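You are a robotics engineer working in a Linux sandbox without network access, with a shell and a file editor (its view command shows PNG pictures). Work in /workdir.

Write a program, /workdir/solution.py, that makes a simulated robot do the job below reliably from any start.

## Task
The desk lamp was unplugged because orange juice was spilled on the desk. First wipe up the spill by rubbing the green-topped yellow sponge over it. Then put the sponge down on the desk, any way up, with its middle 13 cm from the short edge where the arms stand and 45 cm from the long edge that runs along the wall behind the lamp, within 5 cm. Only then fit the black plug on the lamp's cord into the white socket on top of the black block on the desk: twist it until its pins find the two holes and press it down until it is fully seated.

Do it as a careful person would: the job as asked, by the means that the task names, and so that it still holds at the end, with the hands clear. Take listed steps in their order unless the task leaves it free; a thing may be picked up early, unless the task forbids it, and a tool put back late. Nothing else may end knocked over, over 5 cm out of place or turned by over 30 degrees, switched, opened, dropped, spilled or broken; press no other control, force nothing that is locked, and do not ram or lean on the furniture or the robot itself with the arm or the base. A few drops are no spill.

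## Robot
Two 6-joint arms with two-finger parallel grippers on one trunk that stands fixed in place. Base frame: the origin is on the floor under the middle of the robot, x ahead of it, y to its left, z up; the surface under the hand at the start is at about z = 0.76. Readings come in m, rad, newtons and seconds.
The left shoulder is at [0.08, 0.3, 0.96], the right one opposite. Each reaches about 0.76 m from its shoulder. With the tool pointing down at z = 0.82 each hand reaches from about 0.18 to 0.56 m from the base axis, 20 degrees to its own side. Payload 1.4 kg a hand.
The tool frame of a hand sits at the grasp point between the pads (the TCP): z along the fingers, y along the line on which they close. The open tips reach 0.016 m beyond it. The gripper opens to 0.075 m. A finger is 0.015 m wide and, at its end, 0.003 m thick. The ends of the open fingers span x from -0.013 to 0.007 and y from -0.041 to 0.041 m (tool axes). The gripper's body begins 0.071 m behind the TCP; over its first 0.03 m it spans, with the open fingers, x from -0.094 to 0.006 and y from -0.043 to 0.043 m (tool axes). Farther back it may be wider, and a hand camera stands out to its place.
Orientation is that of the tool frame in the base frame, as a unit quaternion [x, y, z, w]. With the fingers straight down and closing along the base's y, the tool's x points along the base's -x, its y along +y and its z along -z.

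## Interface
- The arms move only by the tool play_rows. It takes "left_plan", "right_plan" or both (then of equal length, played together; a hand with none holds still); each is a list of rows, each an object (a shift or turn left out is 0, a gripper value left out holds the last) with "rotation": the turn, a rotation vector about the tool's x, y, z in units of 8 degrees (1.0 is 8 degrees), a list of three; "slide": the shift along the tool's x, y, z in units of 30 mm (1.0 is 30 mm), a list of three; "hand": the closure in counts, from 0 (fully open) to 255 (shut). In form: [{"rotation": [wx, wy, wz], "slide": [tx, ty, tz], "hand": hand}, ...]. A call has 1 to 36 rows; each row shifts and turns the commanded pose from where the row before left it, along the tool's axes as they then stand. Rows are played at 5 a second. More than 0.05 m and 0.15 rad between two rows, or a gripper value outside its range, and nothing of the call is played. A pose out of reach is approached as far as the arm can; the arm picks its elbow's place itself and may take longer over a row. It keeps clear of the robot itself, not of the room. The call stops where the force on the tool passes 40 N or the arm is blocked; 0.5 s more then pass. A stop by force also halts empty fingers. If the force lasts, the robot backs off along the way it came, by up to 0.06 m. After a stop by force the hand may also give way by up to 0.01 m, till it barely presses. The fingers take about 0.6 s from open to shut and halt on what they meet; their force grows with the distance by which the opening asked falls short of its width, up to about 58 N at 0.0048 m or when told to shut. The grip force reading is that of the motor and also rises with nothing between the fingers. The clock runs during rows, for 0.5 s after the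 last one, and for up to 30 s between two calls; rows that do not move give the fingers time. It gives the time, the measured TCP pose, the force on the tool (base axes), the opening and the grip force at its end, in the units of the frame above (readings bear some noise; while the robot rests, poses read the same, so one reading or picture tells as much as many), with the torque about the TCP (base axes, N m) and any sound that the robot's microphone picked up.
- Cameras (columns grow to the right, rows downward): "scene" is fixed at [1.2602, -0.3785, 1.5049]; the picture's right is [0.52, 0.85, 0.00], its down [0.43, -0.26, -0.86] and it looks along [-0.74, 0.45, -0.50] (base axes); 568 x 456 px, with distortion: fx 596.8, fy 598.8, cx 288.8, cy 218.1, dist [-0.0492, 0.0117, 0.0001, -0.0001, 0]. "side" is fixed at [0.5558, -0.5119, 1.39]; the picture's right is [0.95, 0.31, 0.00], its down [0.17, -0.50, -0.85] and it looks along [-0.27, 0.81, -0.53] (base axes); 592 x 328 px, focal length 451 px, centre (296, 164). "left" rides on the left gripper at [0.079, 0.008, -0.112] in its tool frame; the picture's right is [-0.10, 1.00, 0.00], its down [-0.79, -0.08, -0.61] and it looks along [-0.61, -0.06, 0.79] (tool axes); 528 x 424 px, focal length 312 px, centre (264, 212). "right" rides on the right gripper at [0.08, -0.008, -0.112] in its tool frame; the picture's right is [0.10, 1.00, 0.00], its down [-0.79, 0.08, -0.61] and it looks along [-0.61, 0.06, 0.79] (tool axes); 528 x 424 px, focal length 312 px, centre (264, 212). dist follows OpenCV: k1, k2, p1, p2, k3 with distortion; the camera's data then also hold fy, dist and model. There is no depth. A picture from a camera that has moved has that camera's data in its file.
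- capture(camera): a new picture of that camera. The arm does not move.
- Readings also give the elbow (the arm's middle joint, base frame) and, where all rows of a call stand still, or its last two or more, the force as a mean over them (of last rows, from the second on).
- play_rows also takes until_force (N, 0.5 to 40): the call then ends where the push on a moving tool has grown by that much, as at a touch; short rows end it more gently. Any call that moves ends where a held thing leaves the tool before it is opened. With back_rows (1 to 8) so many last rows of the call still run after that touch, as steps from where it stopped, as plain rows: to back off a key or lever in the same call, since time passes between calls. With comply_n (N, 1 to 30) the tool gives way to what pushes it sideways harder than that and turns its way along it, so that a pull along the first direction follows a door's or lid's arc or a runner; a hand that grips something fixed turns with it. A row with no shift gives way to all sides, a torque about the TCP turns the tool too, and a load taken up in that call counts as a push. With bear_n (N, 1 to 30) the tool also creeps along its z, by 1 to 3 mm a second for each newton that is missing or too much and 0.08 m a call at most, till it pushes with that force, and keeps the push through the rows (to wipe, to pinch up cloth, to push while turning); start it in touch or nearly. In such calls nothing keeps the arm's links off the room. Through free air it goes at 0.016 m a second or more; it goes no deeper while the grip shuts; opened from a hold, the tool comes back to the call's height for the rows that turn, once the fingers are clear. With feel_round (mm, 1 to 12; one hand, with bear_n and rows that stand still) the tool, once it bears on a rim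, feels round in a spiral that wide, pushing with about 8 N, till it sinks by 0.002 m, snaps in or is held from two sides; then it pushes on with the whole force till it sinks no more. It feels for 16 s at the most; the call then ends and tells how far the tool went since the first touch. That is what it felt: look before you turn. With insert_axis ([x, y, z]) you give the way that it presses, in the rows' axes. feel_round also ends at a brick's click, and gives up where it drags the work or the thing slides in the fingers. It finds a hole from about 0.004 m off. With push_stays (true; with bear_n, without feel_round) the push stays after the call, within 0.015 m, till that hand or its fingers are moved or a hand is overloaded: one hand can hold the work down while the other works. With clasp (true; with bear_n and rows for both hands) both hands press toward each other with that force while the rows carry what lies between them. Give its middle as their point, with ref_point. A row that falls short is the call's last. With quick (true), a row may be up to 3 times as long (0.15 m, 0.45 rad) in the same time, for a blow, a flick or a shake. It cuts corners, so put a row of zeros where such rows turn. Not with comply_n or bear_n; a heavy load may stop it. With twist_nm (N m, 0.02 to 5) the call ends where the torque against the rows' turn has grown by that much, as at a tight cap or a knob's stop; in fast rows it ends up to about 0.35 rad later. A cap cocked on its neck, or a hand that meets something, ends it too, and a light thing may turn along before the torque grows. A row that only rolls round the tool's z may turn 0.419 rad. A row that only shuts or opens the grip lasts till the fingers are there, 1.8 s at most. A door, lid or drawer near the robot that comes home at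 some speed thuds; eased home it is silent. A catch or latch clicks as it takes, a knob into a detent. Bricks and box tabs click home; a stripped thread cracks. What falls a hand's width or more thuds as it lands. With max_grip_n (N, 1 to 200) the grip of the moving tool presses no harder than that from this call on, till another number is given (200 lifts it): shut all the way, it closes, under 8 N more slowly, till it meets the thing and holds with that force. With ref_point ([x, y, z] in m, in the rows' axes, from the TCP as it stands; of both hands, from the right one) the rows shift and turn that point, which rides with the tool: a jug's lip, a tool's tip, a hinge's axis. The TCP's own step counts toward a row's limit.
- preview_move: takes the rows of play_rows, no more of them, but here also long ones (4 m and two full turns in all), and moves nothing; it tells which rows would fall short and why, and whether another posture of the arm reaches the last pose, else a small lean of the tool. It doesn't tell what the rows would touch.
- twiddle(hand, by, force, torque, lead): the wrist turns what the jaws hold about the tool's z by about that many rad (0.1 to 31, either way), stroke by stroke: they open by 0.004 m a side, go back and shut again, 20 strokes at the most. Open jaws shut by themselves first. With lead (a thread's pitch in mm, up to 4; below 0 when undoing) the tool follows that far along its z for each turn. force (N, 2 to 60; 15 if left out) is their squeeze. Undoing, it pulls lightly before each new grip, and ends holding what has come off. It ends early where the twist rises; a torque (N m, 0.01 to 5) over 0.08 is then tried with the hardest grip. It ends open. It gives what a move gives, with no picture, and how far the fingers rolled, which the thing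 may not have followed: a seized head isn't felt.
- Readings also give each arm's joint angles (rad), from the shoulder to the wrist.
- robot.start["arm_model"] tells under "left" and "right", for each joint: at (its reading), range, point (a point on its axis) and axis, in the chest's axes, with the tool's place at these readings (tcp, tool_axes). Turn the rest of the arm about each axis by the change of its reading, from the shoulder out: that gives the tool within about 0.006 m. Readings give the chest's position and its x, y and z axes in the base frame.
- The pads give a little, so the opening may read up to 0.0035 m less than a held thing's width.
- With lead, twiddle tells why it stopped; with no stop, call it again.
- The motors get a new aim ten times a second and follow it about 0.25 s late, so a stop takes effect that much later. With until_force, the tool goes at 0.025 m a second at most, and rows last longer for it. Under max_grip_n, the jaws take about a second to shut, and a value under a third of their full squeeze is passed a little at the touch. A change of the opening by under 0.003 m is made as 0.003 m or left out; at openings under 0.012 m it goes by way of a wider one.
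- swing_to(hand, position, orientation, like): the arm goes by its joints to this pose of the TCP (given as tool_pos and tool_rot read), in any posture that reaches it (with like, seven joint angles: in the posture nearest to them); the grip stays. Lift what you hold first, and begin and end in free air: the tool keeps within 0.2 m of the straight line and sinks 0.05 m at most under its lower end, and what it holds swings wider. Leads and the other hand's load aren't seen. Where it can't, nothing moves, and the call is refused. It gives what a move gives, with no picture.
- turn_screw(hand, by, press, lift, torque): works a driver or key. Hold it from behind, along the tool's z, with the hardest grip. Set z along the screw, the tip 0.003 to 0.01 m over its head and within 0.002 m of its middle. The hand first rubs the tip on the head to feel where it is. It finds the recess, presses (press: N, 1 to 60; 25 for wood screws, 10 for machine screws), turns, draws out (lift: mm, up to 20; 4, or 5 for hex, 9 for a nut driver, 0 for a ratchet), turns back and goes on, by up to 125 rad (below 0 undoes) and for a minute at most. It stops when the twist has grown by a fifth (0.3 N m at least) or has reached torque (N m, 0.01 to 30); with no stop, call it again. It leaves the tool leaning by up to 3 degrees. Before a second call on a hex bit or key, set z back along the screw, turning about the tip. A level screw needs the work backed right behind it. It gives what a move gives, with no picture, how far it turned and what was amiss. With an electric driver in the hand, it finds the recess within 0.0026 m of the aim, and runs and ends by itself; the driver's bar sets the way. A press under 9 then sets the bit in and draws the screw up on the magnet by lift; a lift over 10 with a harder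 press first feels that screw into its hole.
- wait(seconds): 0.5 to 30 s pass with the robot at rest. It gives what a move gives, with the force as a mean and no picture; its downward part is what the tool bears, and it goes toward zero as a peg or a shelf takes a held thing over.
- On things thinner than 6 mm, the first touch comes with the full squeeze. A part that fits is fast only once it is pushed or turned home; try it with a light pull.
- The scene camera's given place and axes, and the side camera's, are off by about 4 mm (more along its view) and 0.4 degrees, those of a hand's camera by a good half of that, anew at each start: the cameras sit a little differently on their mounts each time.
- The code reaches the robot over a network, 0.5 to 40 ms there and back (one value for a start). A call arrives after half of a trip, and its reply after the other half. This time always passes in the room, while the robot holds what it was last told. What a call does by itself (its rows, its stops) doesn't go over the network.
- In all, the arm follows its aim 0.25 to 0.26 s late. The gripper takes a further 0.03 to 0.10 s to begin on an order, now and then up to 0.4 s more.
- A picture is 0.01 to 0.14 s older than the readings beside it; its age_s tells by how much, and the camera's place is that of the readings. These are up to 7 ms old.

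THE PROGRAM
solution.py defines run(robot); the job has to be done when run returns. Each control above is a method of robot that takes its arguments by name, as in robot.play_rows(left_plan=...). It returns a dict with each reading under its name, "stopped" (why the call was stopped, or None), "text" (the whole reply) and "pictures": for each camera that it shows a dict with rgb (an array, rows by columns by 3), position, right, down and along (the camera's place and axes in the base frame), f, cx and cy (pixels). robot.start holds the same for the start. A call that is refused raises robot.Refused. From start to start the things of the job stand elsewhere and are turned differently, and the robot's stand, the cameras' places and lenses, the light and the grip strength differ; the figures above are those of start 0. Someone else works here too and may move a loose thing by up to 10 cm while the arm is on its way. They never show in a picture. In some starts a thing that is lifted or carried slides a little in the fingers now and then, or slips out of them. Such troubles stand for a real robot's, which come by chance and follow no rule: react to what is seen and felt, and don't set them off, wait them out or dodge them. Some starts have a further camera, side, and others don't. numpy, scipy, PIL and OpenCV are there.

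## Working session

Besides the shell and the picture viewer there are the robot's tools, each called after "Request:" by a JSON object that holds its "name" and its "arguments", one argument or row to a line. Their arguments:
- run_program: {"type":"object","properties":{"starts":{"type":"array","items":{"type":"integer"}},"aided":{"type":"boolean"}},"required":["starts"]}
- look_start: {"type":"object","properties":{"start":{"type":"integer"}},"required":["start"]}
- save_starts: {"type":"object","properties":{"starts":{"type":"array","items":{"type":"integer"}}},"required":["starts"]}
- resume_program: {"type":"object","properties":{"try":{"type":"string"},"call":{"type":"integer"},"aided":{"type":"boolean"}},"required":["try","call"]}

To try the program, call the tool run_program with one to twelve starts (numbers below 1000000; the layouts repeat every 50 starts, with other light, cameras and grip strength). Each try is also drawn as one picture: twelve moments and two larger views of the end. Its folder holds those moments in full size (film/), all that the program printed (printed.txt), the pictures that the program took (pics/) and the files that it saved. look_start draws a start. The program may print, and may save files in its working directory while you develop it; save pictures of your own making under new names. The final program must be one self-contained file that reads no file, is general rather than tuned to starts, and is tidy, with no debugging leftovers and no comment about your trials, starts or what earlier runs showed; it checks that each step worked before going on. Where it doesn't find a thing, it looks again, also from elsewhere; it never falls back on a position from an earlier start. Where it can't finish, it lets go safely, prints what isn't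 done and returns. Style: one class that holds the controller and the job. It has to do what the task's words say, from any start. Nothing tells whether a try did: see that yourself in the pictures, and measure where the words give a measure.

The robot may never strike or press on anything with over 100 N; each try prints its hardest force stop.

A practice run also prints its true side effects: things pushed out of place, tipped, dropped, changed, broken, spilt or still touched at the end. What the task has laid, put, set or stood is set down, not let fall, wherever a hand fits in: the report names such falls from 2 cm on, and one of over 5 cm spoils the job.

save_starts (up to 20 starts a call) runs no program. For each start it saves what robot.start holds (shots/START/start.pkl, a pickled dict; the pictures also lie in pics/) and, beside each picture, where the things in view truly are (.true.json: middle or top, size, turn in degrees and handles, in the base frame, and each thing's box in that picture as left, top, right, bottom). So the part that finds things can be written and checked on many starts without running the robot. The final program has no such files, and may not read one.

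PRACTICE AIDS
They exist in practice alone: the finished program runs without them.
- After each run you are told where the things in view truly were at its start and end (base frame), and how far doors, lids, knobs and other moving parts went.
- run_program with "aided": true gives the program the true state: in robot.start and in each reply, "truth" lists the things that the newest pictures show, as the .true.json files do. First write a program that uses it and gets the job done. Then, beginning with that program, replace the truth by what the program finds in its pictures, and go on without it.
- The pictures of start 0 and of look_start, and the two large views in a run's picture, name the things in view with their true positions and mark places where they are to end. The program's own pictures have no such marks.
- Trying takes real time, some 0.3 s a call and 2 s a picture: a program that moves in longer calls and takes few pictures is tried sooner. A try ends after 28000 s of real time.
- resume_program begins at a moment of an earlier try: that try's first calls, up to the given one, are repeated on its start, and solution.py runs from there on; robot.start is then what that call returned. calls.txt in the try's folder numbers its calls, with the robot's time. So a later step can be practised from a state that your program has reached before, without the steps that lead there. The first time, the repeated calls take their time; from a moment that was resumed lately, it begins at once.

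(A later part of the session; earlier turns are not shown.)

View /tmp/s1.png

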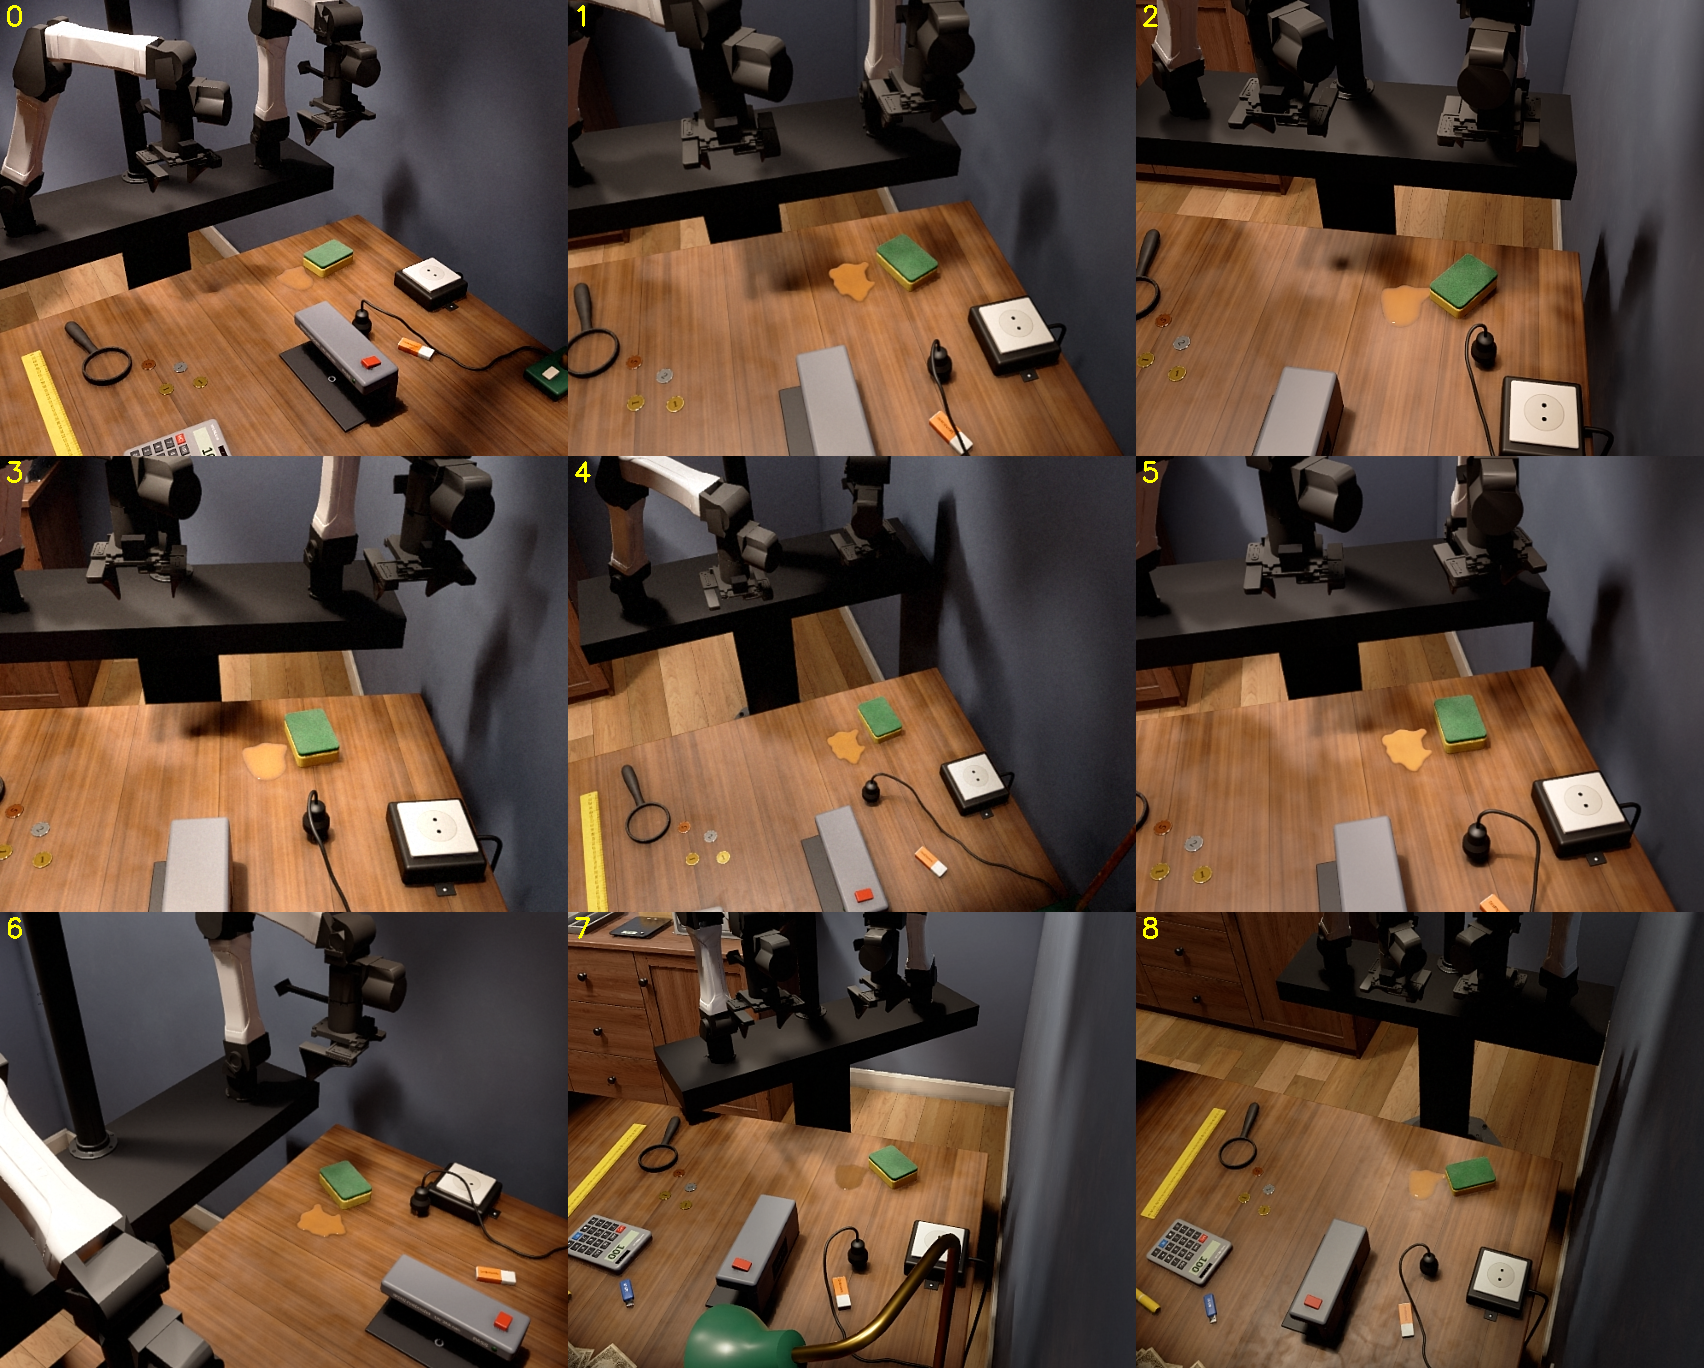

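View /tmp/l1.png

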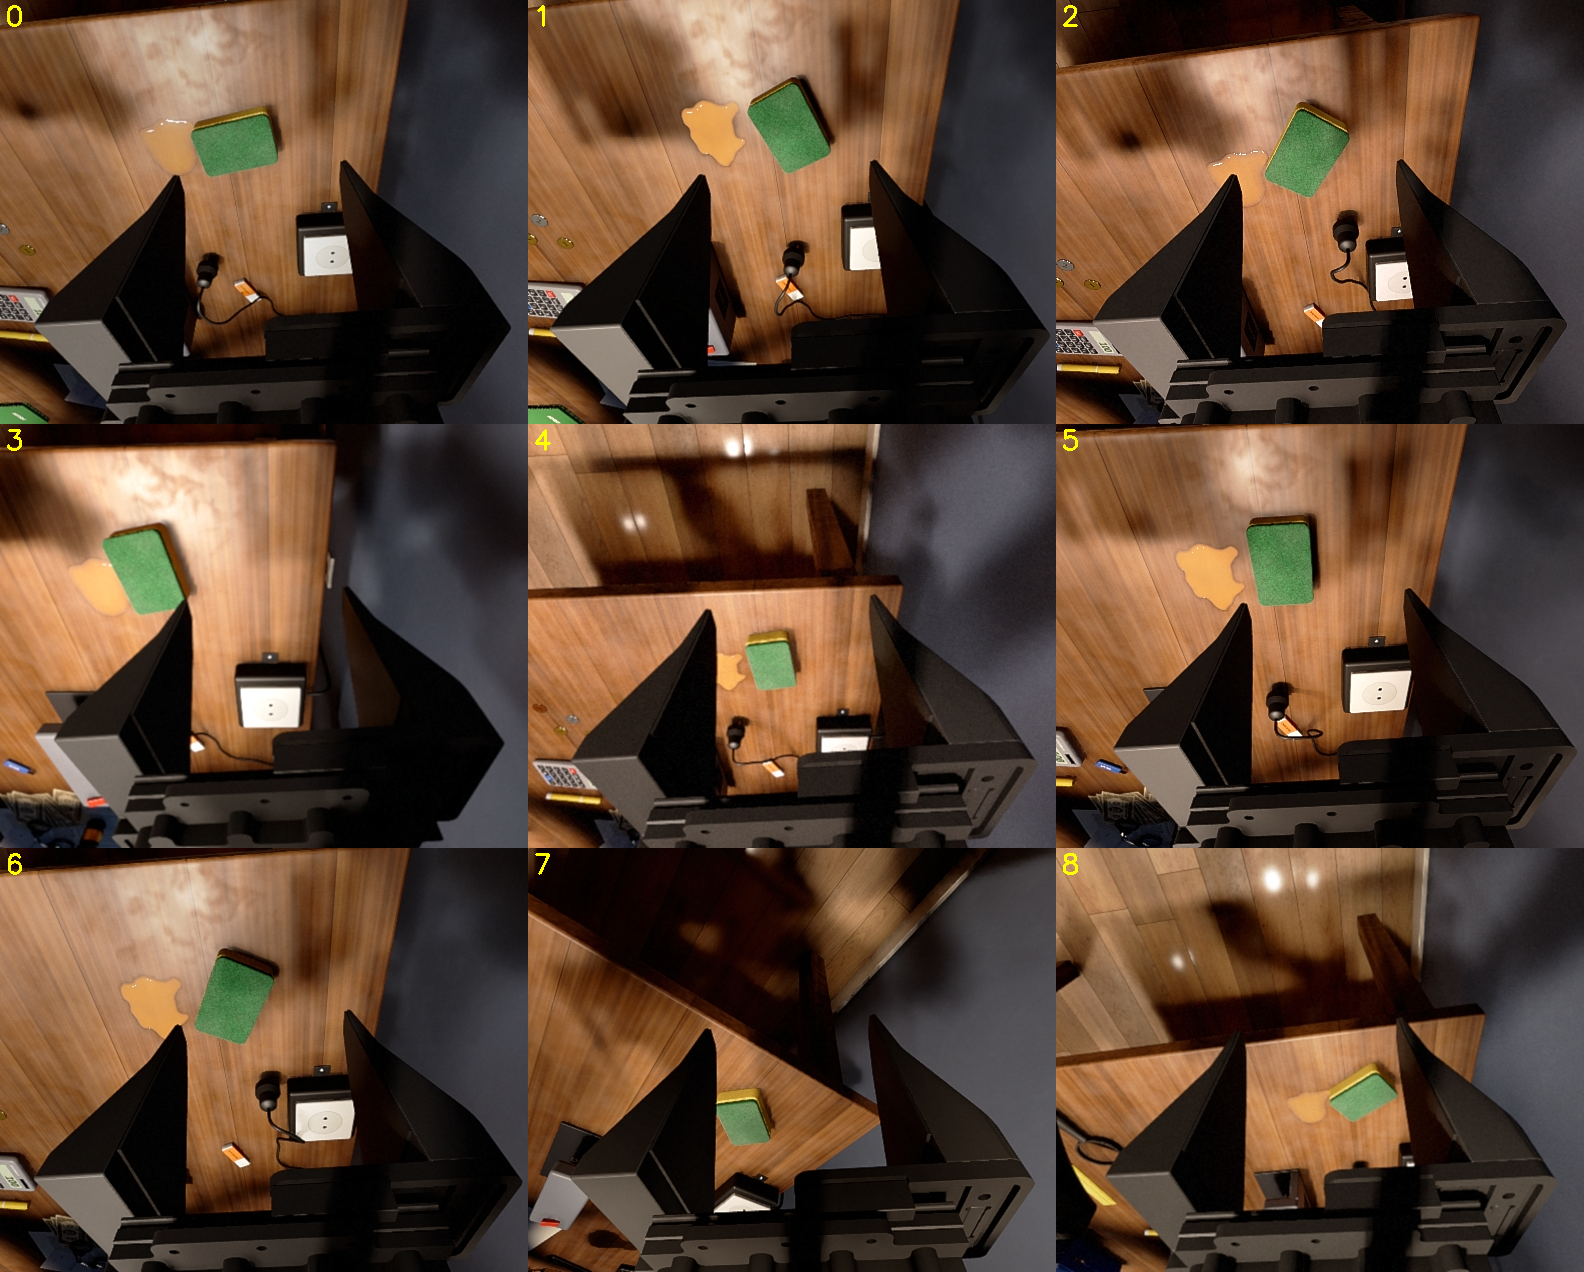

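View /tmp/s2.png

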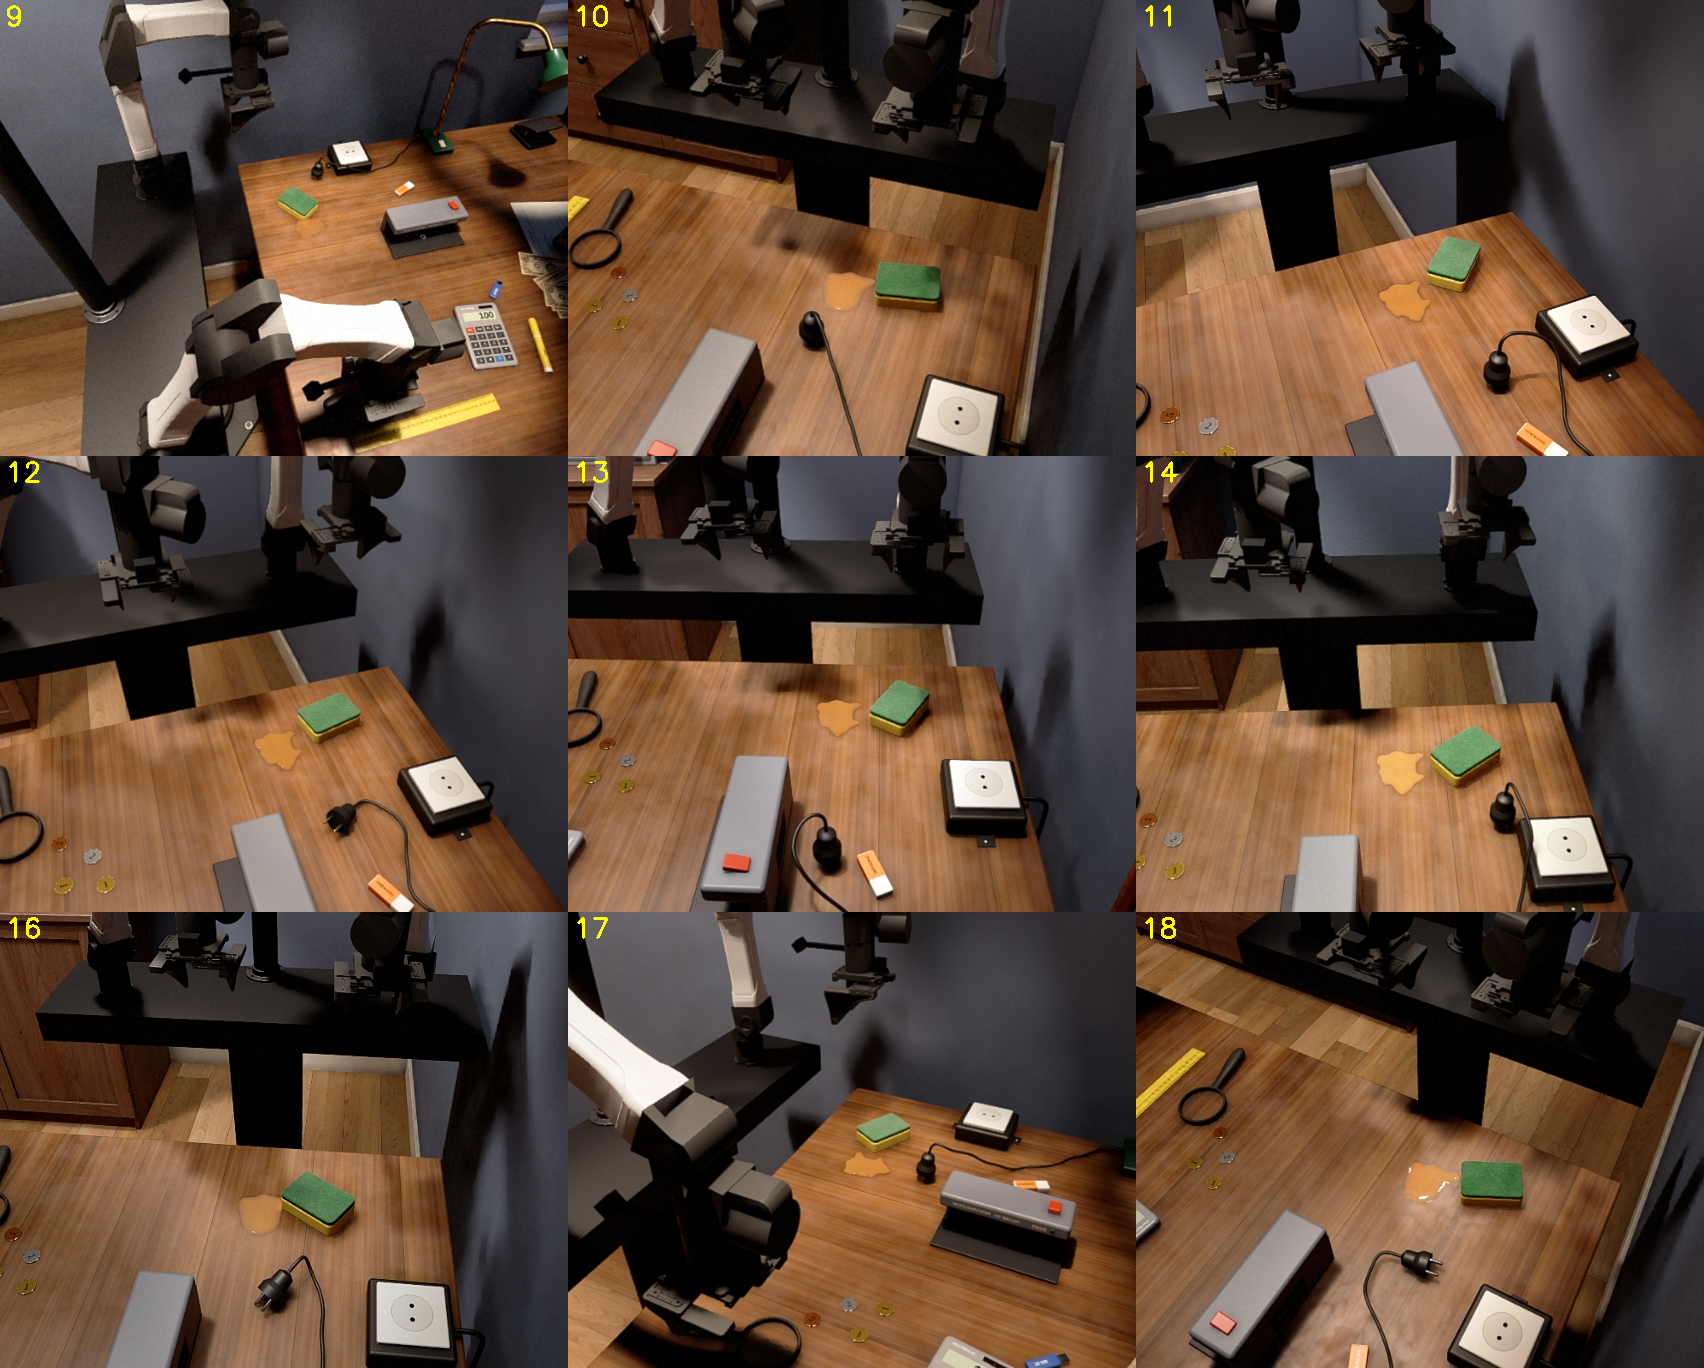

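Request:
{"name": "save_starts", "arguments": {
  "starts": [40,41,42,43,44,45,46,47,48,49]
}}

```text
shots/40: start.pkl, pics/000_scene.true.json, pics/000_right.true.json, pics/000_left.true.json, pics/000_side.true.json
shots/41: start.pkl, pics/000_scene.true.json, pics/000_right.true.json, pics/000_left.true.json, pics/000_side.true.json
shots/42: start.pkl, pics/000_scene.true.json, pics/000_right.true.json, pics/000_left.true.json, pics/000_side.true.json
shots/43: start.pkl, pics/000_scene.true.json, pics/000_right.true.json, pics/000_left.true.json, pics/000_side.true.json
shots/44: start.pkl, pics/000_scene.true.json, pics/000_right.true.json, pics/000_left.true.json, pics/000_side.true.json
shots/45: start.pkl, pics/000_scene.true.json, pics/000_right.true.json, pics/000_left.true.json, pics/000_side.true.json
shots/46: start.pkl, pics/000_scene.true.json, pics/000_right.true.json, pics/000_left.true.json, pics/000_side.true.json
shots/47: start.pkl, pics/000_scene.true.json, pics/000_right.true.json, pics/000_left.true.json, pics/000_side.true.json
shots/48: start.pkl, pics/000_scene.true.json, pics/000_right.true.json, pics/000_left.true.json, pics/000_side.true.json
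shots/49: start.pkl, pics/000_scene.true.json, pics/000_right.true.json, pics/000_left.true.json, pics/000_side.true.json
```

```bash
cd /workdir && cat > /tmp/a.py <<'E'
import pickle, json, numpy as np
for i in range(50):
    s=pickle.load(open(f'shots/{i}/start.pkl','rb'))
    th={}
    for c in s['pictures']:
        for t in json.load(open(f'shots/{i}/pics/000_{c}.true.json'))['things']:
            th[t['name']]=t
    d=th['desk']; a=np.radians(d['yaw']); R=np.array([[np.cos(a),-np.sin(a)],[np.sin(a),np.cos(a)]])
    corner=np.array(d['centre'][:2])+R@np.array([-0.935,0.63])
    loc=lambda p: np.round(R.T@(np.array(p[:2])-corner),3)
    p=th.get('lamp plug'); k=th.get('desk socket'); sp=th['sponge']
    goal=corner+R@np.array([0.13,-0.45])
    c=np.array(sp['corners'])[:,:2]; e=[c[1]-c[0],c[2]-c[1]]; e=max(e,key=np.linalg.norm); 
    print(i,len(s['pictures']),'corner',np.round(corner,3),d['yaw'],'spg',loc(sp['centre']),round(np.degrees(np.arctan2(e[1],e[0]))%180-d['yaw']),'plug',loc(p['centre']) if p else None,p and (p['yaw'],p['tilt']),'sock',k and loc(k['centre']),k and k['yaw'],'goal',np.round(goal,2),'cam',np.round(s['pictures']['scene']['position'],2), 'dL %.2f %.2f'%tuple(np.linalg.norm(np.array(q['centre'][:2])-[0.06,0.3]) if q else 0 for q in (p,k)),'dR %.2f %.2f'%tuple(np.linalg.norm(np.array(q['centre'][:2])-[0.06,-0.3]) if q else 0 for q in (p,k)))
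E
python3 /tmp/a.py
```

```text
0 4 corner [0.25 0.45] 0.0 spg [ 0.143 -0.192] 98 plug [ 0.364 -0.273] (6.0, 4) sock [ 0.33 -0.07] 0.0 goal [0.38 0.  ] cam [ 1.26 -0.38  1.5 ] dL 0.57 0.53 dR 0.73 0.86
1 4 corner [0.2  0.45] 0.0 spg [ 0.146 -0.181] 23 plug [ 0.357 -0.199] (-30.0, 8) sock [ 0.33 -0.07] 0.0 goal [0.33 0.  ] cam [0.96 0.03 1.47] dL 0.50 0.48 dR 0.74 0.83
2 4 corner [0.25 0.45] 0.0 spg [ 0.114 -0.188] 144 plug [ 0.234 -0.15 ] (-107.0, 1) sock [ 0.33 -0.07] 0.0 goal [0.38 0.  ] cam [0.96 0.28 1.5 ] dL 0.42 0.53 dR 0.73 0.86
3 4 corner [0.25 0.45] 0.0 spg [ 0.122 -0.208] 10 plug [ 0.296 -0.22 ] (-26.0, 2) sock [ 0.33 -0.07] 0.0 goal [0.38 0.  ] cam [1.05 0.15 1.4 ] dL 0.49 0.53 dR 0.72 0.86
4 4 corner [0.4  0.35] 0.0 spg [ 0.118 -0.192] 6 plug [ 0.287 -0.274] (134.0, 1) sock [ 0.33 -0.07] 0.0 goal [ 0.53 -0.1 ] cam [ 1.25 -0.15  1.81] dL 0.67 0.67 dR 0.73 0.89
5 4 corner [0.25 0.4 ] 0.0 spg [ 0.13 -0.19] 0 plug [ 0.354 -0.223] (103.0, 1) sock [ 0.33 -0.07] 0.0 goal [ 0.38 -0.05] cam [1.02 0.03 1.44] dL 0.56 0.52 dR 0.72 0.82
6 4 corner [0.2  0.45] 0.0 spg [ 0.137 -0.182] 153 plug [ 0.278 -0.15 ] (94.0, 1) sock [ 0.33 -0.07] 0.0 goal [0.33 0.  ] cam [ 0.76 -0.48  1.52] dL 0.42 0.48 dR 0.73 0.83
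7 4 corner [0.601 0.106] -45.0 spg [ 0.118 -0.194] 48 plug [ 0.378 -0.204] (-112.0, 3) sock [ 0.33 -0.07] -45.0 goal [ 0.38 -0.3 ] cam [ 1.33 -0.66  1.58] dL 0.90 0.87 dR 0.66 0.74
8 4 corner [0.45 0.4 ] 0.0 spg [ 0.113 -0.185] 123 plug [ 0.341 -0.206] (-101.0, 1) sock [ 0.33 -0.07] 0.0 goal [ 0.58 -0.05] cam [1.29 0.35 1.82] dL 0.74 0.72 dR 0.88 0.96
9 4 corner [0.3  0.45] 0.0 spg [ 0.136 -0.207] 127 plug [ 0.219 -0.108] (-122.0, 6) sock [ 0.33 -0.07] 0.0 goal [0.43 0.  ] cam [ 0.24 -0.48  1.65] dL 0.46 0.58 dR 0.79 0.89
10 4 corner [0.25 0.45] 0.0 spg [ 0.126 -0.186] 101 plug [ 0.252 -0.292] (142.0, 8) sock [ 0.33 -0.07] 0.0 goal [0.38 0.  ] cam [0.96 0.38 1.46] dL 0.46 0.53 dR 0.64 0.86
11 4 corner [0.4  0.35] 0.0 spg [ 0.115 -0.178] 136 plug [ 0.344 -0.222] (117.0, 0) sock [ 0.33 -0.07] 0.0 goal [ 0.53 -0.1 ] cam [ 1.15 -0.14  1.39] dL 0.71 0.67 dR 0.81 0.89
12 4 corner [0.3  0.45] 0.0 spg [ 0.119 -0.176] 103 plug [ 0.321 -0.236] (29.0, 105) sock [ 0.33 -0.07] 0.0 goal [0.43 0.  ] cam [ 1.05 -0.    1.45] dL 0.57 0.58 dR 0.76 0.89
13 4 corner [0.25 0.45] 0.0 spg [ 0.145 -0.177] 151 plug [ 0.429 -0.274] (-78.0, 2) sock [ 0.33 -0.07] 0.0 goal [0.38 0.  ] cam [1.12 0.23 1.38] dL 0.63 0.53 dR 0.78 0.86
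14 4 corner [0.3  0.45] 0.0 spg [ 0.14  -0.177] 127 plug [ 0.259 -0.139] (34.0, 2) sock [ 0.33 -0.07] 0.0 goal [0.43 0.  ] cam [1.08 0.17 1.43] dL 0.50 0.58 dR 0.79 0.89
15 4 corner [0.25 0.45] 0.0 spg [ 0.134 -0.206] 156 plug [ 0.347 -0.272] (-45.0, 0) sock [ 0.33 -0.07] 0.0 goal [0.38 0.  ] cam [ 0.54 -0.46  1.47] dL 0.55 0.53 dR 0.72 0.86
16 4 corner [0.4  0.35] 0.0 spg [ 0.137 -0.196] 56 plug [ 0.298 -0.242] (-141.0, 66) sock [ 0.33 -0.07] 0.0 goal [ 0.53 -0.1 ] cam [1.15 0.18 1.43] dL 0.67 0.67 dR 0.76 0.89
17 4 corner [0.25 0.45] 0.0 spg [ 0.143 -0.179] 61 plug [ 0.267 -0.269] (-92.0, 6) sock [ 0.33 -0.07] 0.0 goal [0.38 0.  ] cam [ 0.76 -0.62  1.41] dL 0.47 0.53 dR 0.66 0.86
18 4 corner [0.3  0.45] 0.0 spg [ 0.114 -0.182] 116 plug [ 0.285 -0.212] (8.0, 90) sock [ 0.33 -0.07] 0.0 goal [0.43 0.  ] cam [0.91 0.43 1.54] dL 0.53 0.58 dR 0.75 0.89
19 4 corner [0.2  0.45] 0.0 spg [ 0.119 -0.205] 142 plug [ 0.34  -0.268] (-20.0, 1) sock [ 0.33 -0.07] 0.0 goal [0.33 0.  ] cam [0.81 0.07 1.61] dL 0.49 0.48 dR 0.68 0.83
20 4 corner [0.35 0.4 ] 0.0 spg [ 0.135 -0.175] 63 plug [ 0.24  -0.067] (140.0, 1) sock [ 0.33 -0.07] 0.0 goal [ 0.48 -0.05] cam [1.14 0.06 1.4 ] dL 0.53 0.62 dR 0.83 0.88
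21 4 corner [0.25 0.45] 0.0 spg [ 0.133 -0.2  ] 169 plug [ 0.403 -0.278] (105.0, 2) sock [ 0.33 -0.07] 0.0 goal [0.38 0.  ] cam [0.9  0.13 1.6 ] dL 0.61 0.53 dR 0.76 0.86
22 4 corner [0.4  0.35] 0.0 spg [ 0.147 -0.18 ] 41 plug [ 0.304 -0.244] (89.0, 1) sock [ 0.33 -0.07] 0.0 goal [ 0.53 -0.1 ] cam [ 1.08 -0.02  1.51] dL 0.67 0.67 dR 0.76 0.89
23 4 corner [0.3  0.45] 0.0 spg [ 0.133 -0.207] 115 plug [ 0.368 -0.258] (113.0, 1) sock [ 0.33 -0.07] 0.0 goal [0.43 0.  ] cam [1.02 0.31 1.48] dL 0.62 0.58 dR 0.78 0.89
24 4 corner [0.2  0.45] 0.0 spg [ 0.131 -0.172] 51 plug [ 0.259 -0.145] (-175.0, 0) sock [ 0.33 -0.07] 0.0 goal [0.33 0.  ] cam [ 0.86 -0.15  1.47] dL 0.40 0.48 dR 0.72 0.83
25 4 corner [0.2  0.45] 0.0 spg [ 0.115 -0.183] 42 plug [ 0.38  -0.201] (106.0, 1) sock [ 0.33 -0.07] 0.0 goal [0.33 0.  ] cam [1.   0.23 1.41] dL 0.52 0.48 dR 0.76 0.83
26 4 corner [0.3  0.45] 0.0 spg [ 0.128 -0.207] 52 plug [ 0.28  -0.183] (-161.0, 5) sock [ 0.33 -0.07] 0.0 goal [0.43 0.  ] cam [ 1.22 -0.14  1.75] dL 0.52 0.58 dR 0.77 0.89
27 4 corner [0.3  0.45] 0.0 spg [ 0.127 -0.208] 93 plug [ 0.292 -0.175] (158.0, 0) sock [ 0.33 -0.07] 0.0 goal [0.43 0.  ] cam [1.   0.12 1.52] dL 0.53 0.58 dR 0.78 0.89
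28 4 corner [0.4  0.35] 0.0 spg [ 0.136 -0.198] 114 plug [ 0.236 -0.177] (-53.0, 0) sock [ 0.33 -0.07] 0.0 goal [ 0.53 -0.1 ] cam [ 0.86 -0.25  1.61] dL 0.59 0.67 dR 0.75 0.89
29 4 corner [0.25 0.4 ] 0.0 spg [ 0.135 -0.175] 10 plug [ 0.354 -0.292] (39.0, 49) sock [ 0.33 -0.07] 0.0 goal [ 0.38 -0.05] cam [1.35 0.17 1.57] dL 0.58 0.52 dR 0.68 0.82
30 4 corner [0.4  0.45] 0.0 spg [ 0.139 -0.196] 123 plug [ 0.303 -0.189] (-94.0, 1) sock [ 0.33 -0.07] 0.0 goal [0.53 0.  ] cam [1.04 0.26 1.56] dL 0.64 0.67 dR 0.85 0.95
31 4 corner [0.4  0.35] 0.0 spg [ 0.125 -0.202] 121 plug [ 0.218 -0.203] (-157.0, 90) sock [ 0.33 -0.07] 0.0 goal [ 0.53 -0.1 ] cam [ 1.07 -0.31  1.39] dL 0.58 0.67 dR 0.71 0.89
32 4 corner [0.3  0.45] 0.0 spg [ 0.118 -0.176] 101 plug [ 0.301 -0.289] (-125.0, 55) sock [ 0.33 -0.07] 0.0 goal [0.43 0.  ] cam [ 1.02 -0.    1.49] dL 0.56 0.58 dR 0.71 0.89
33 4 corner [0.3  0.45] 0.0 spg [ 0.124 -0.184] 72 plug [ 0.241 -0.275] (99.0, 8) sock [ 0.33 -0.07] 0.0 goal [0.43 0.  ] cam [0.93 0.17 1.58] dL 0.50 0.58 dR 0.68 0.89
34 4 corner [0.2  0.45] 0.0 spg [ 0.141 -0.204] 115 plug [ 0.299 -0.278] (-52.0, 1) sock [ 0.33 -0.07] 0.0 goal [0.33 0.  ] cam [1.01 0.14 1.39] dL 0.46 0.48 dR 0.64 0.83
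35 4 corner [0.25 0.45] 0.0 spg [ 0.117 -0.199] 74 plug [ 0.249 -0.261] (-137.0, 5) sock [ 0.33 -0.07] 0.0 goal [0.38 0.  ] cam [ 0.17 -0.46  1.67] dL 0.45 0.53 dR 0.66 0.86
36 4 corner [0.2  0.45] 0.0 spg [ 0.139 -0.188] 111 plug [ 0.294 -0.194] (-148.0, 63) sock [ 0.33 -0.07] 0.0 goal [0.33 0.  ] cam [ 1.03 -0.02  1.49] dL 0.44 0.48 dR 0.71 0.83
37 4 corner [0.3 0.4] 0.0 spg [ 0.126 -0.179] 177 plug [ 0.248 -0.209] (-145.0, 85) sock [ 0.33 -0.07] 0.0 goal [ 0.43 -0.05] cam [0.9  0.35 1.55] dL 0.50 0.57 dR 0.69 0.85
38 4 corner [0.2  0.45] 0.0 spg [ 0.128 -0.173] 155 plug [ 0.317 -0.217] (-117.0, 0) sock [ 0.33 -0.07] 0.0 goal [0.33 0.  ] cam [ 0.88 -0.38  1.51] dL 0.46 0.48 dR 0.70 0.83
39 4 corner [0.2  0.45] 0.0 spg [ 0.119 -0.199] 119 plug [ 0.268 -0.189] (0.0, 90) sock [ 0.33 -0.07] 0.0 goal [0.33 0.  ] cam [1.09 0.1  1.39] dL 0.41 0.48 dR 0.69 0.83
40 4 corner [0.25 0.4 ] 0.0 spg [ 0.118 -0.186] 1 plug [ 0.271 -0.309] (-120.0, 75) sock [ 0.33 -0.07] 0.0 goal [ 0.38 -0.05] cam [ 0.92 -0.05  1.52] dL 0.51 0.52 dR 0.60 0.82
41 4 corner [0.3  0.45] 0.0 spg [ 0.14  -0.204] 90 plug [ 0.258 -0.188] (-156.0, 63) sock [ 0.33 -0.07] 0.0 goal [0.43 0.  ] cam [0.99 0.34 1.51] dL 0.50 0.58 dR 0.75 0.89
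42 4 corner [0.25 0.45] 0.0 spg [ 0.138 -0.178] 151 plug [ 0.324 -0.263] (78.0, 1) sock [ 0.33 -0.07] 0.0 goal [0.38 0.  ] cam [ 0.89 -0.2   1.49] dL 0.53 0.53 dR 0.71 0.86
43 4 corner [0.4  0.35] 0.0 spg [ 0.134 -0.179] 115 plug [ 0.237 -0.176] (-159.0, 90) sock [ 0.33 -0.07] 0.0 goal [ 0.53 -0.1 ] cam [ 1.17 -0.02  1.41] dL 0.59 0.67 dR 0.75 0.89
44 4 corner [0.2  0.45] 0.0 spg [ 0.136 -0.174] 82 plug [ 0.377 -0.216] (-45.0, 3) sock [ 0.33 -0.07] 0.0 goal [0.33 0.  ] cam [0.98 0.15 1.55] dL 0.52 0.48 dR 0.74 0.83
45 4 corner [0.25 0.45] 0.0 spg [ 0.116 -0.19 ] 173 plug [ 0.229 -0.115] (-134.0, 6) sock [ 0.33 -0.07] 0.0 goal [0.38 0.  ] cam [1.11 0.09 1.44] dL 0.42 0.53 dR 0.76 0.86
46 4 corner [0.2  0.45] 0.0 spg [ 0.117 -0.204] 155 plug [ 0.25  -0.172] (2.0, 90) sock [ 0.33 -0.07] 0.0 goal [0.33 0.  ] cam [ 0.62 -0.25  1.63] dL 0.39 0.48 dR 0.70 0.83
47 4 corner [0.2  0.45] 0.0 spg [ 0.145 -0.18 ] 135 plug [ 0.265 -0.275] (-143.0, 90) sock [ 0.33 -0.07] 0.0 goal [0.33 0.  ] cam [ 0.72 -0.33  1.5 ] dL 0.42 0.48 dR 0.62 0.83
48 4 corner [0.2  0.45] 0.0 spg [ 0.122 -0.177] 125 plug [ 0.284 -0.179] (35.0, 3) sock [ 0.33 -0.07] 0.0 goal [0.33 0.  ] cam [1.05 0.06 1.44] dL 0.42 0.48 dR 0.71 0.83
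49 4 corner [0.25 0.45] 0.0 spg [ 0.124 -0.176] 82 plug [ 0.304 -0.248] (174.0, 2) sock [ 0.33 -0.07] 0.0 goal [0.38 0.  ] cam [ 1.06 -0.35  1.91] dL 0.50 0.53 dR 0.70 0.86
```

```bash
cd /workdir && cat > dev/kin.py <<'E'
import numpy as np
from scipy.spatial.transform import Rotation as Rot
def rot(v): return Rot.from_rotvec(v).as_matrix()
def rotvec(R): return Rot.from_matrix(R).as_rotvec()
def tool_axes(az, lean, roll=0.0):
    """fingers lean from straight down toward azimuth az"""
    R0=np.array([[-1,0,0],[0,1,0],[0,0,-1.]])
    return rot([0,0,az])@rot([0,-lean,0])@R0@rot([0,0,roll])
class Kin:
    def __init__(s,start,side):
        m=start['arm_model'][side]
        s.k=[0,1,3,4,5,6]
        C=np.array(start['chest axes']).T; c=np.array(start['chest position'])
        s.q0=np.array(m['at'])[s.k]; s.rng=np.array(m['range'])[s.k]
        s.pt=np.array(m['point'])[s.k]@C.T+c; s.ax=np.array(m['axis'])[s.k]@C.T
        s.ax/=np.linalg.norm(s.ax,axis=1)[:,None]
        s.p0=C@np.array(m['tcp'])+c; s.R0=Rot.from_matrix(C@np.array(m['tool_axes']).T).as_matrix()
    def fk(s,q):
        R=np.eye(3); t=np.zeros(3); P=[];A=[]
        for i in range(6):
            P.append(R@s.pt[i]+t); A.append(R@s.ax[i])
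            a=s.ax[i]; th=q[i]-s.q0[i]
            K=np.array([[0,-a[2],a[1]],[a[2],0,-a[0]],[-a[1],a[0],0]])
            Q=np.eye(3)+np.sin(th)*K+(1-np.cos(th))*K@K
            t=t+R@(s.pt[i]-Q@s.pt[i]); R=R@Q
        return R@s.p0+t,R@s.R0,np.array(P),np.array(A)
    def ik(s,p,R,q=None,n=60):
        q=s.q0.copy() if q is None else np.array(q,float)
        for _ in range(n):
            pp,RR,P,A=s.fk(q)
            e=np.r_[p-pp,0.2*rotvec(R@RR.T)]
            if np.linalg.norm(e)<1e-4: break
            J=np.vstack([np.cross(A,pp-P).T,0.2*A.T])
            dq=J.T@np.linalg.solve(J@J.T+1e-4*np.eye(6),e)
            q=np.clip(q+dq*min(1,0.4/max(abs(dq).max(),1e-9)),s.rng[:,0],s.rng[:,1])
        return q,np.linalg.norm(e)
E
cat > /tmp/a.py <<'E'
import sys; sys.path.insert(0,'dev')
from kin import *; import pickle
s=pickle.load(open('shots/0/start.pkl','rb')); k=Kin(s,'left')
print(k.fk(k.q0))
for d in (0.42,0.48,0.53,0.58,0.62,0.67,0.72,0.74):
  for z in (0.86,):
    out=[]
    for lean in (0,15,30,40,45,50,55,60,65,70,75):
        ok=[]; q=None
        for az in range(0,125,5):
            q,e=k.ik(np.array([0.06+d,0.3,z]),tool_axes(np.radians(az),np.radians(lean)),q)
            if e<1e-3 and q[2]>0.25: ok.append(az)
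        out.append(f'{lean}:{(ok[0],ok[-1]) if ok else "-"}')
    print(d,z,' '.join(out))
print(k.ik(np.array([0.06+0.67,0.3,0.85]),tool_axes(0,np.radians(60))))
E
python3 /tmp/a.py
```

```text
(array([0.3018, 0.2988, 1.0218]), array([[-9.99992735e-01,  3.79888215e-03, -3.12720520e-04],
       [ 3.80089206e-03,  9.99970336e-01, -6.69923098e-03],
       [ 2.87261655e-04, -6.70037093e-03, -9.99977511e-01]]), array([[0.0601, 0.2999, 0.9192],
       [0.0801, 0.2999, 0.9601],
       [0.0966, 0.2999, 1.2236],
       [0.3459, 0.2997, 1.262 ],
       [0.3854, 0.2997, 1.188 ],
       [0.3459, 0.2995, 1.1527]]), array([[ 0.00000000e+00,  0.00000000e+00, -1.00000000e+00],
       [ 5.99999892e-04,  9.99999820e-01,  0.00000000e+00],
       [ 5.99999892e-04,  9.99999820e-01,  0.00000000e+00],
       [ 5.99999892e-04,  9.99999820e-01,  0.00000000e+00],
       [ 9.99999775e-01, -5.99999865e-04, -2.99999933e-04],
       [ 2.99993253e-04,  6.69984932e-03,  9.99977511e-01]]))
0.42 0.86 0:(0, 120) 15:(0, 115) 30:(0, 105) 40:(0, 100) 45:(0, 95) 50:(0, 95) 55:(0, 90) 60:(0, 85) 65:(0, 80) 70:(0, 80) 75:(0, 75)
0.48 0.86 0:(40, 120) 15:(0, 115) 30:(0, 100) 40:(0, 90) 45:(0, 90) 50:(0, 90) 55:(0, 85) 60:(0, 85) 65:(0, 80) 70:(0, 80) 75:(0, 75)
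0.53 0.86 0:(115, 120) 15:(0, 40) 30:(0, 75) 40:(0, 75) 45:(0, 80) 50:(0, 80) 55:(0, 75) 60:(0, 75) 65:(0, 75) 70:(0, 75) 75:(0, 75)
0.58 0.86 0:- 15:- 30:(0, 40) 40:(0, 55) 45:(0, 60) 50:(0, 65) 55:(0, 65) 60:(0, 65) 65:(0, 65) 70:(0, 70) 75:(0, 70)
0.62 0.86 0:- 15:- 30:- 40:(0, 35) 45:(0, 45) 50:(0, 50) 55:(0, 55) 60:(0, 55) 65:(0, 60) 70:(0, 60) 75:(0, 65)
0.67 0.86 0:- 15:- 30:- 40:- 45:- 50:(0, 20) 55:(0, 35) 60:(0, 40) 65:(0, 45) 70:(0, 50) 75:(0, 50)
0.72 0.86 0:- 15:- 30:- 40:- 45:- 50:- 55:- 60:- 65:(0, 20) 70:(0, 30) 75:(0, 35)
0.74 0.86 0:- 15:- 30:- 40:- 45:- 50:- 55:- 60:- 65:- 70:(0, 15) 75:(0, 20)
(array([-5.03298949e-05,  1.03452291e+00,  1.12740365e+00, -6.76466085e-02,
        1.57072934e+00, -1.42185611e-05]), np.float64(5.983665926258243e-05))
```

```bash
cd /workdir && cat > /tmp/b.py <<'E'
import cv2,json,numpy as np
ims=[]
for i in [1,5,11,13,12,16,18,29,31,32,36,37,39,40,41,43,46,47]:
    im=cv2.imread(f'shots/{i}/pics/000_scene.png')
    t=[t for t in json.load(open(f'shots/{i}/pics/000_scene.true.json'))['things'] if t['name']=='lamp plug'][0]
    b=t['box']; cx,cy=(b[0]+b[2])//2,(b[1]+b[3])//2
    im=cv2.copyMakeBorder(im,60,60,60,60,0)
    c=im[cy+15:cy+105,cx+15:cx+105]
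    c=(255*(c/255.)**0.7).astype(np.uint8)
    c=cv2.resize(c,None,fx=3,fy=3,interpolation=cv2.INTER_CUBIC)
    cv2.putText(c,f"{i} y{t['yaw']:.0f} t{t['tilt']}",(5,20),0,0.6,(0,255,255),2)
    ims.append(c)
cv2.imwrite('/tmp/p.png',np.vstack([np.hstack(ims[k:k+6]) for k in range(0,18,6)]))
E
python3 /tmp/b.py
```

```text
(no output)
```

View /tmp/p.png

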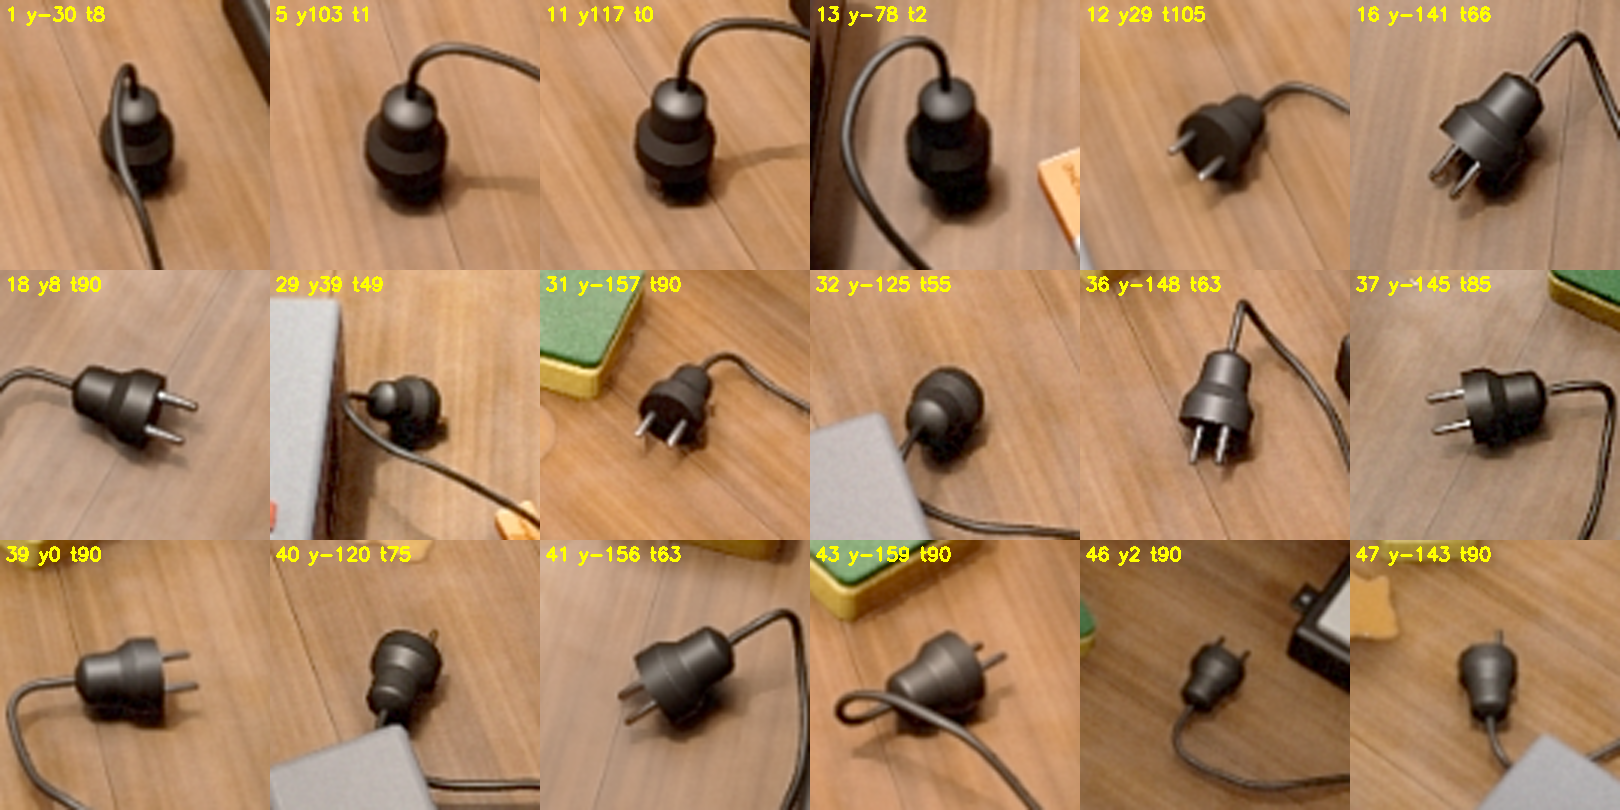

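```bash
cd /workdir && cat > dev/base.py <<'E'
import numpy as np, pickle, time
def pose(r,side): return np.array(r[side+'_tool_pos']),Rot.from_quat(r[side+'_tool_rot']).as_matrix()
def rows_between(p,R,p1,R1,step=0.03,turn=0.12,hand=None):
    w=rotvec(R.T@R1); n=max(1,int(np.ceil(max(np.linalg.norm(p1-p)/step,np.linalg.norm(w)/turn))))
    out=[]
    for i in range(n):
        Ri=R@rot(w*i/n)
        row={'rotation':(w/n/np.radians(8)).tolist(),'slide':(Ri.T@(p1-p)/n/0.03).tolist()}
        if hand is not None: row['hand']=hand
        out.append(row)
    return out
def show(r,side='left',tag=''):
    p,R=pose(r,side)
    print(tag,'t',r['time'],'p',np.round(p,4),'z',np.round(R[:,2],3),'y',np.round(R[:,1],3),'F',r[side+'_wrist_force'],'T',r[side+'_ft_torque'],'w',r[side+'_grip_width'],r[side+'_grip_force'],'stop',r['stopped'])
E
cat > dev/e1.py <<'E'
def run(robot):
    import os
    r=robot.start; print(os.getcwd(), [k for k in r]); print(r.get('truth'))
    log=[]
    p,R=pose(r,'left')
    def go(p1,R1,**kw):
        nonlocal p,R,r
        r=robot.play_rows(left_plan=rows_between(p,R,np.array(p1),R1),**kw); p,R=np.array(p1),R1
        show(r,tag=f'go {np.round(p1,3)} {np.round(R1[:,2],3)}'); log.append(r)
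    def cap(c='left'):
        q=robot.capture(camera=c); log.append(q); print(c,[k for k in q], [t for t in q.get('truth',[]) if 'plug' in t['name']])
    go([0.45,0.25,0.95],tool_axes(0,np.radians(30)))
    print(r['text']); print([k for k in r], list(r['pictures']))
    for i in range(3):
        r=robot.play_rows(left_plan=[{'slide':[0,0,0]}]*2); show(r,tag='still')
    for i in range(6):
        go(p+[0,0,0.003],R)
    for i in range(6):
        go(p+[0,0.003,0],R)
    cap()
    go([0.52,0.20,0.87],tool_axes(-0.2,np.radians(45))); cap()
    go([0.55,0.19,0.82],tool_axes(-0.2,np.radians(50))); cap(); cap('scene'); cap('side')
    go([0.52,0.20,0.92],tool_axes(-0.2,np.radians(50)))
    go([0.56,0.32,0.88],tool_axes(0.1,np.radians(50))); cap()
    go([0.58,0.33,0.85],tool_axes(0.1,np.radians(55))); cap(); cap('scene')
    go([0.59,0.33,0.87],tool_axes(0.1,np.radians(25))); cap(); 
    pickle.dump(log,open('log.pkl','wb'))
E
cat dev/kin.py dev/base.py dev/e1.py > solution.py
```

```text
(no output)
```

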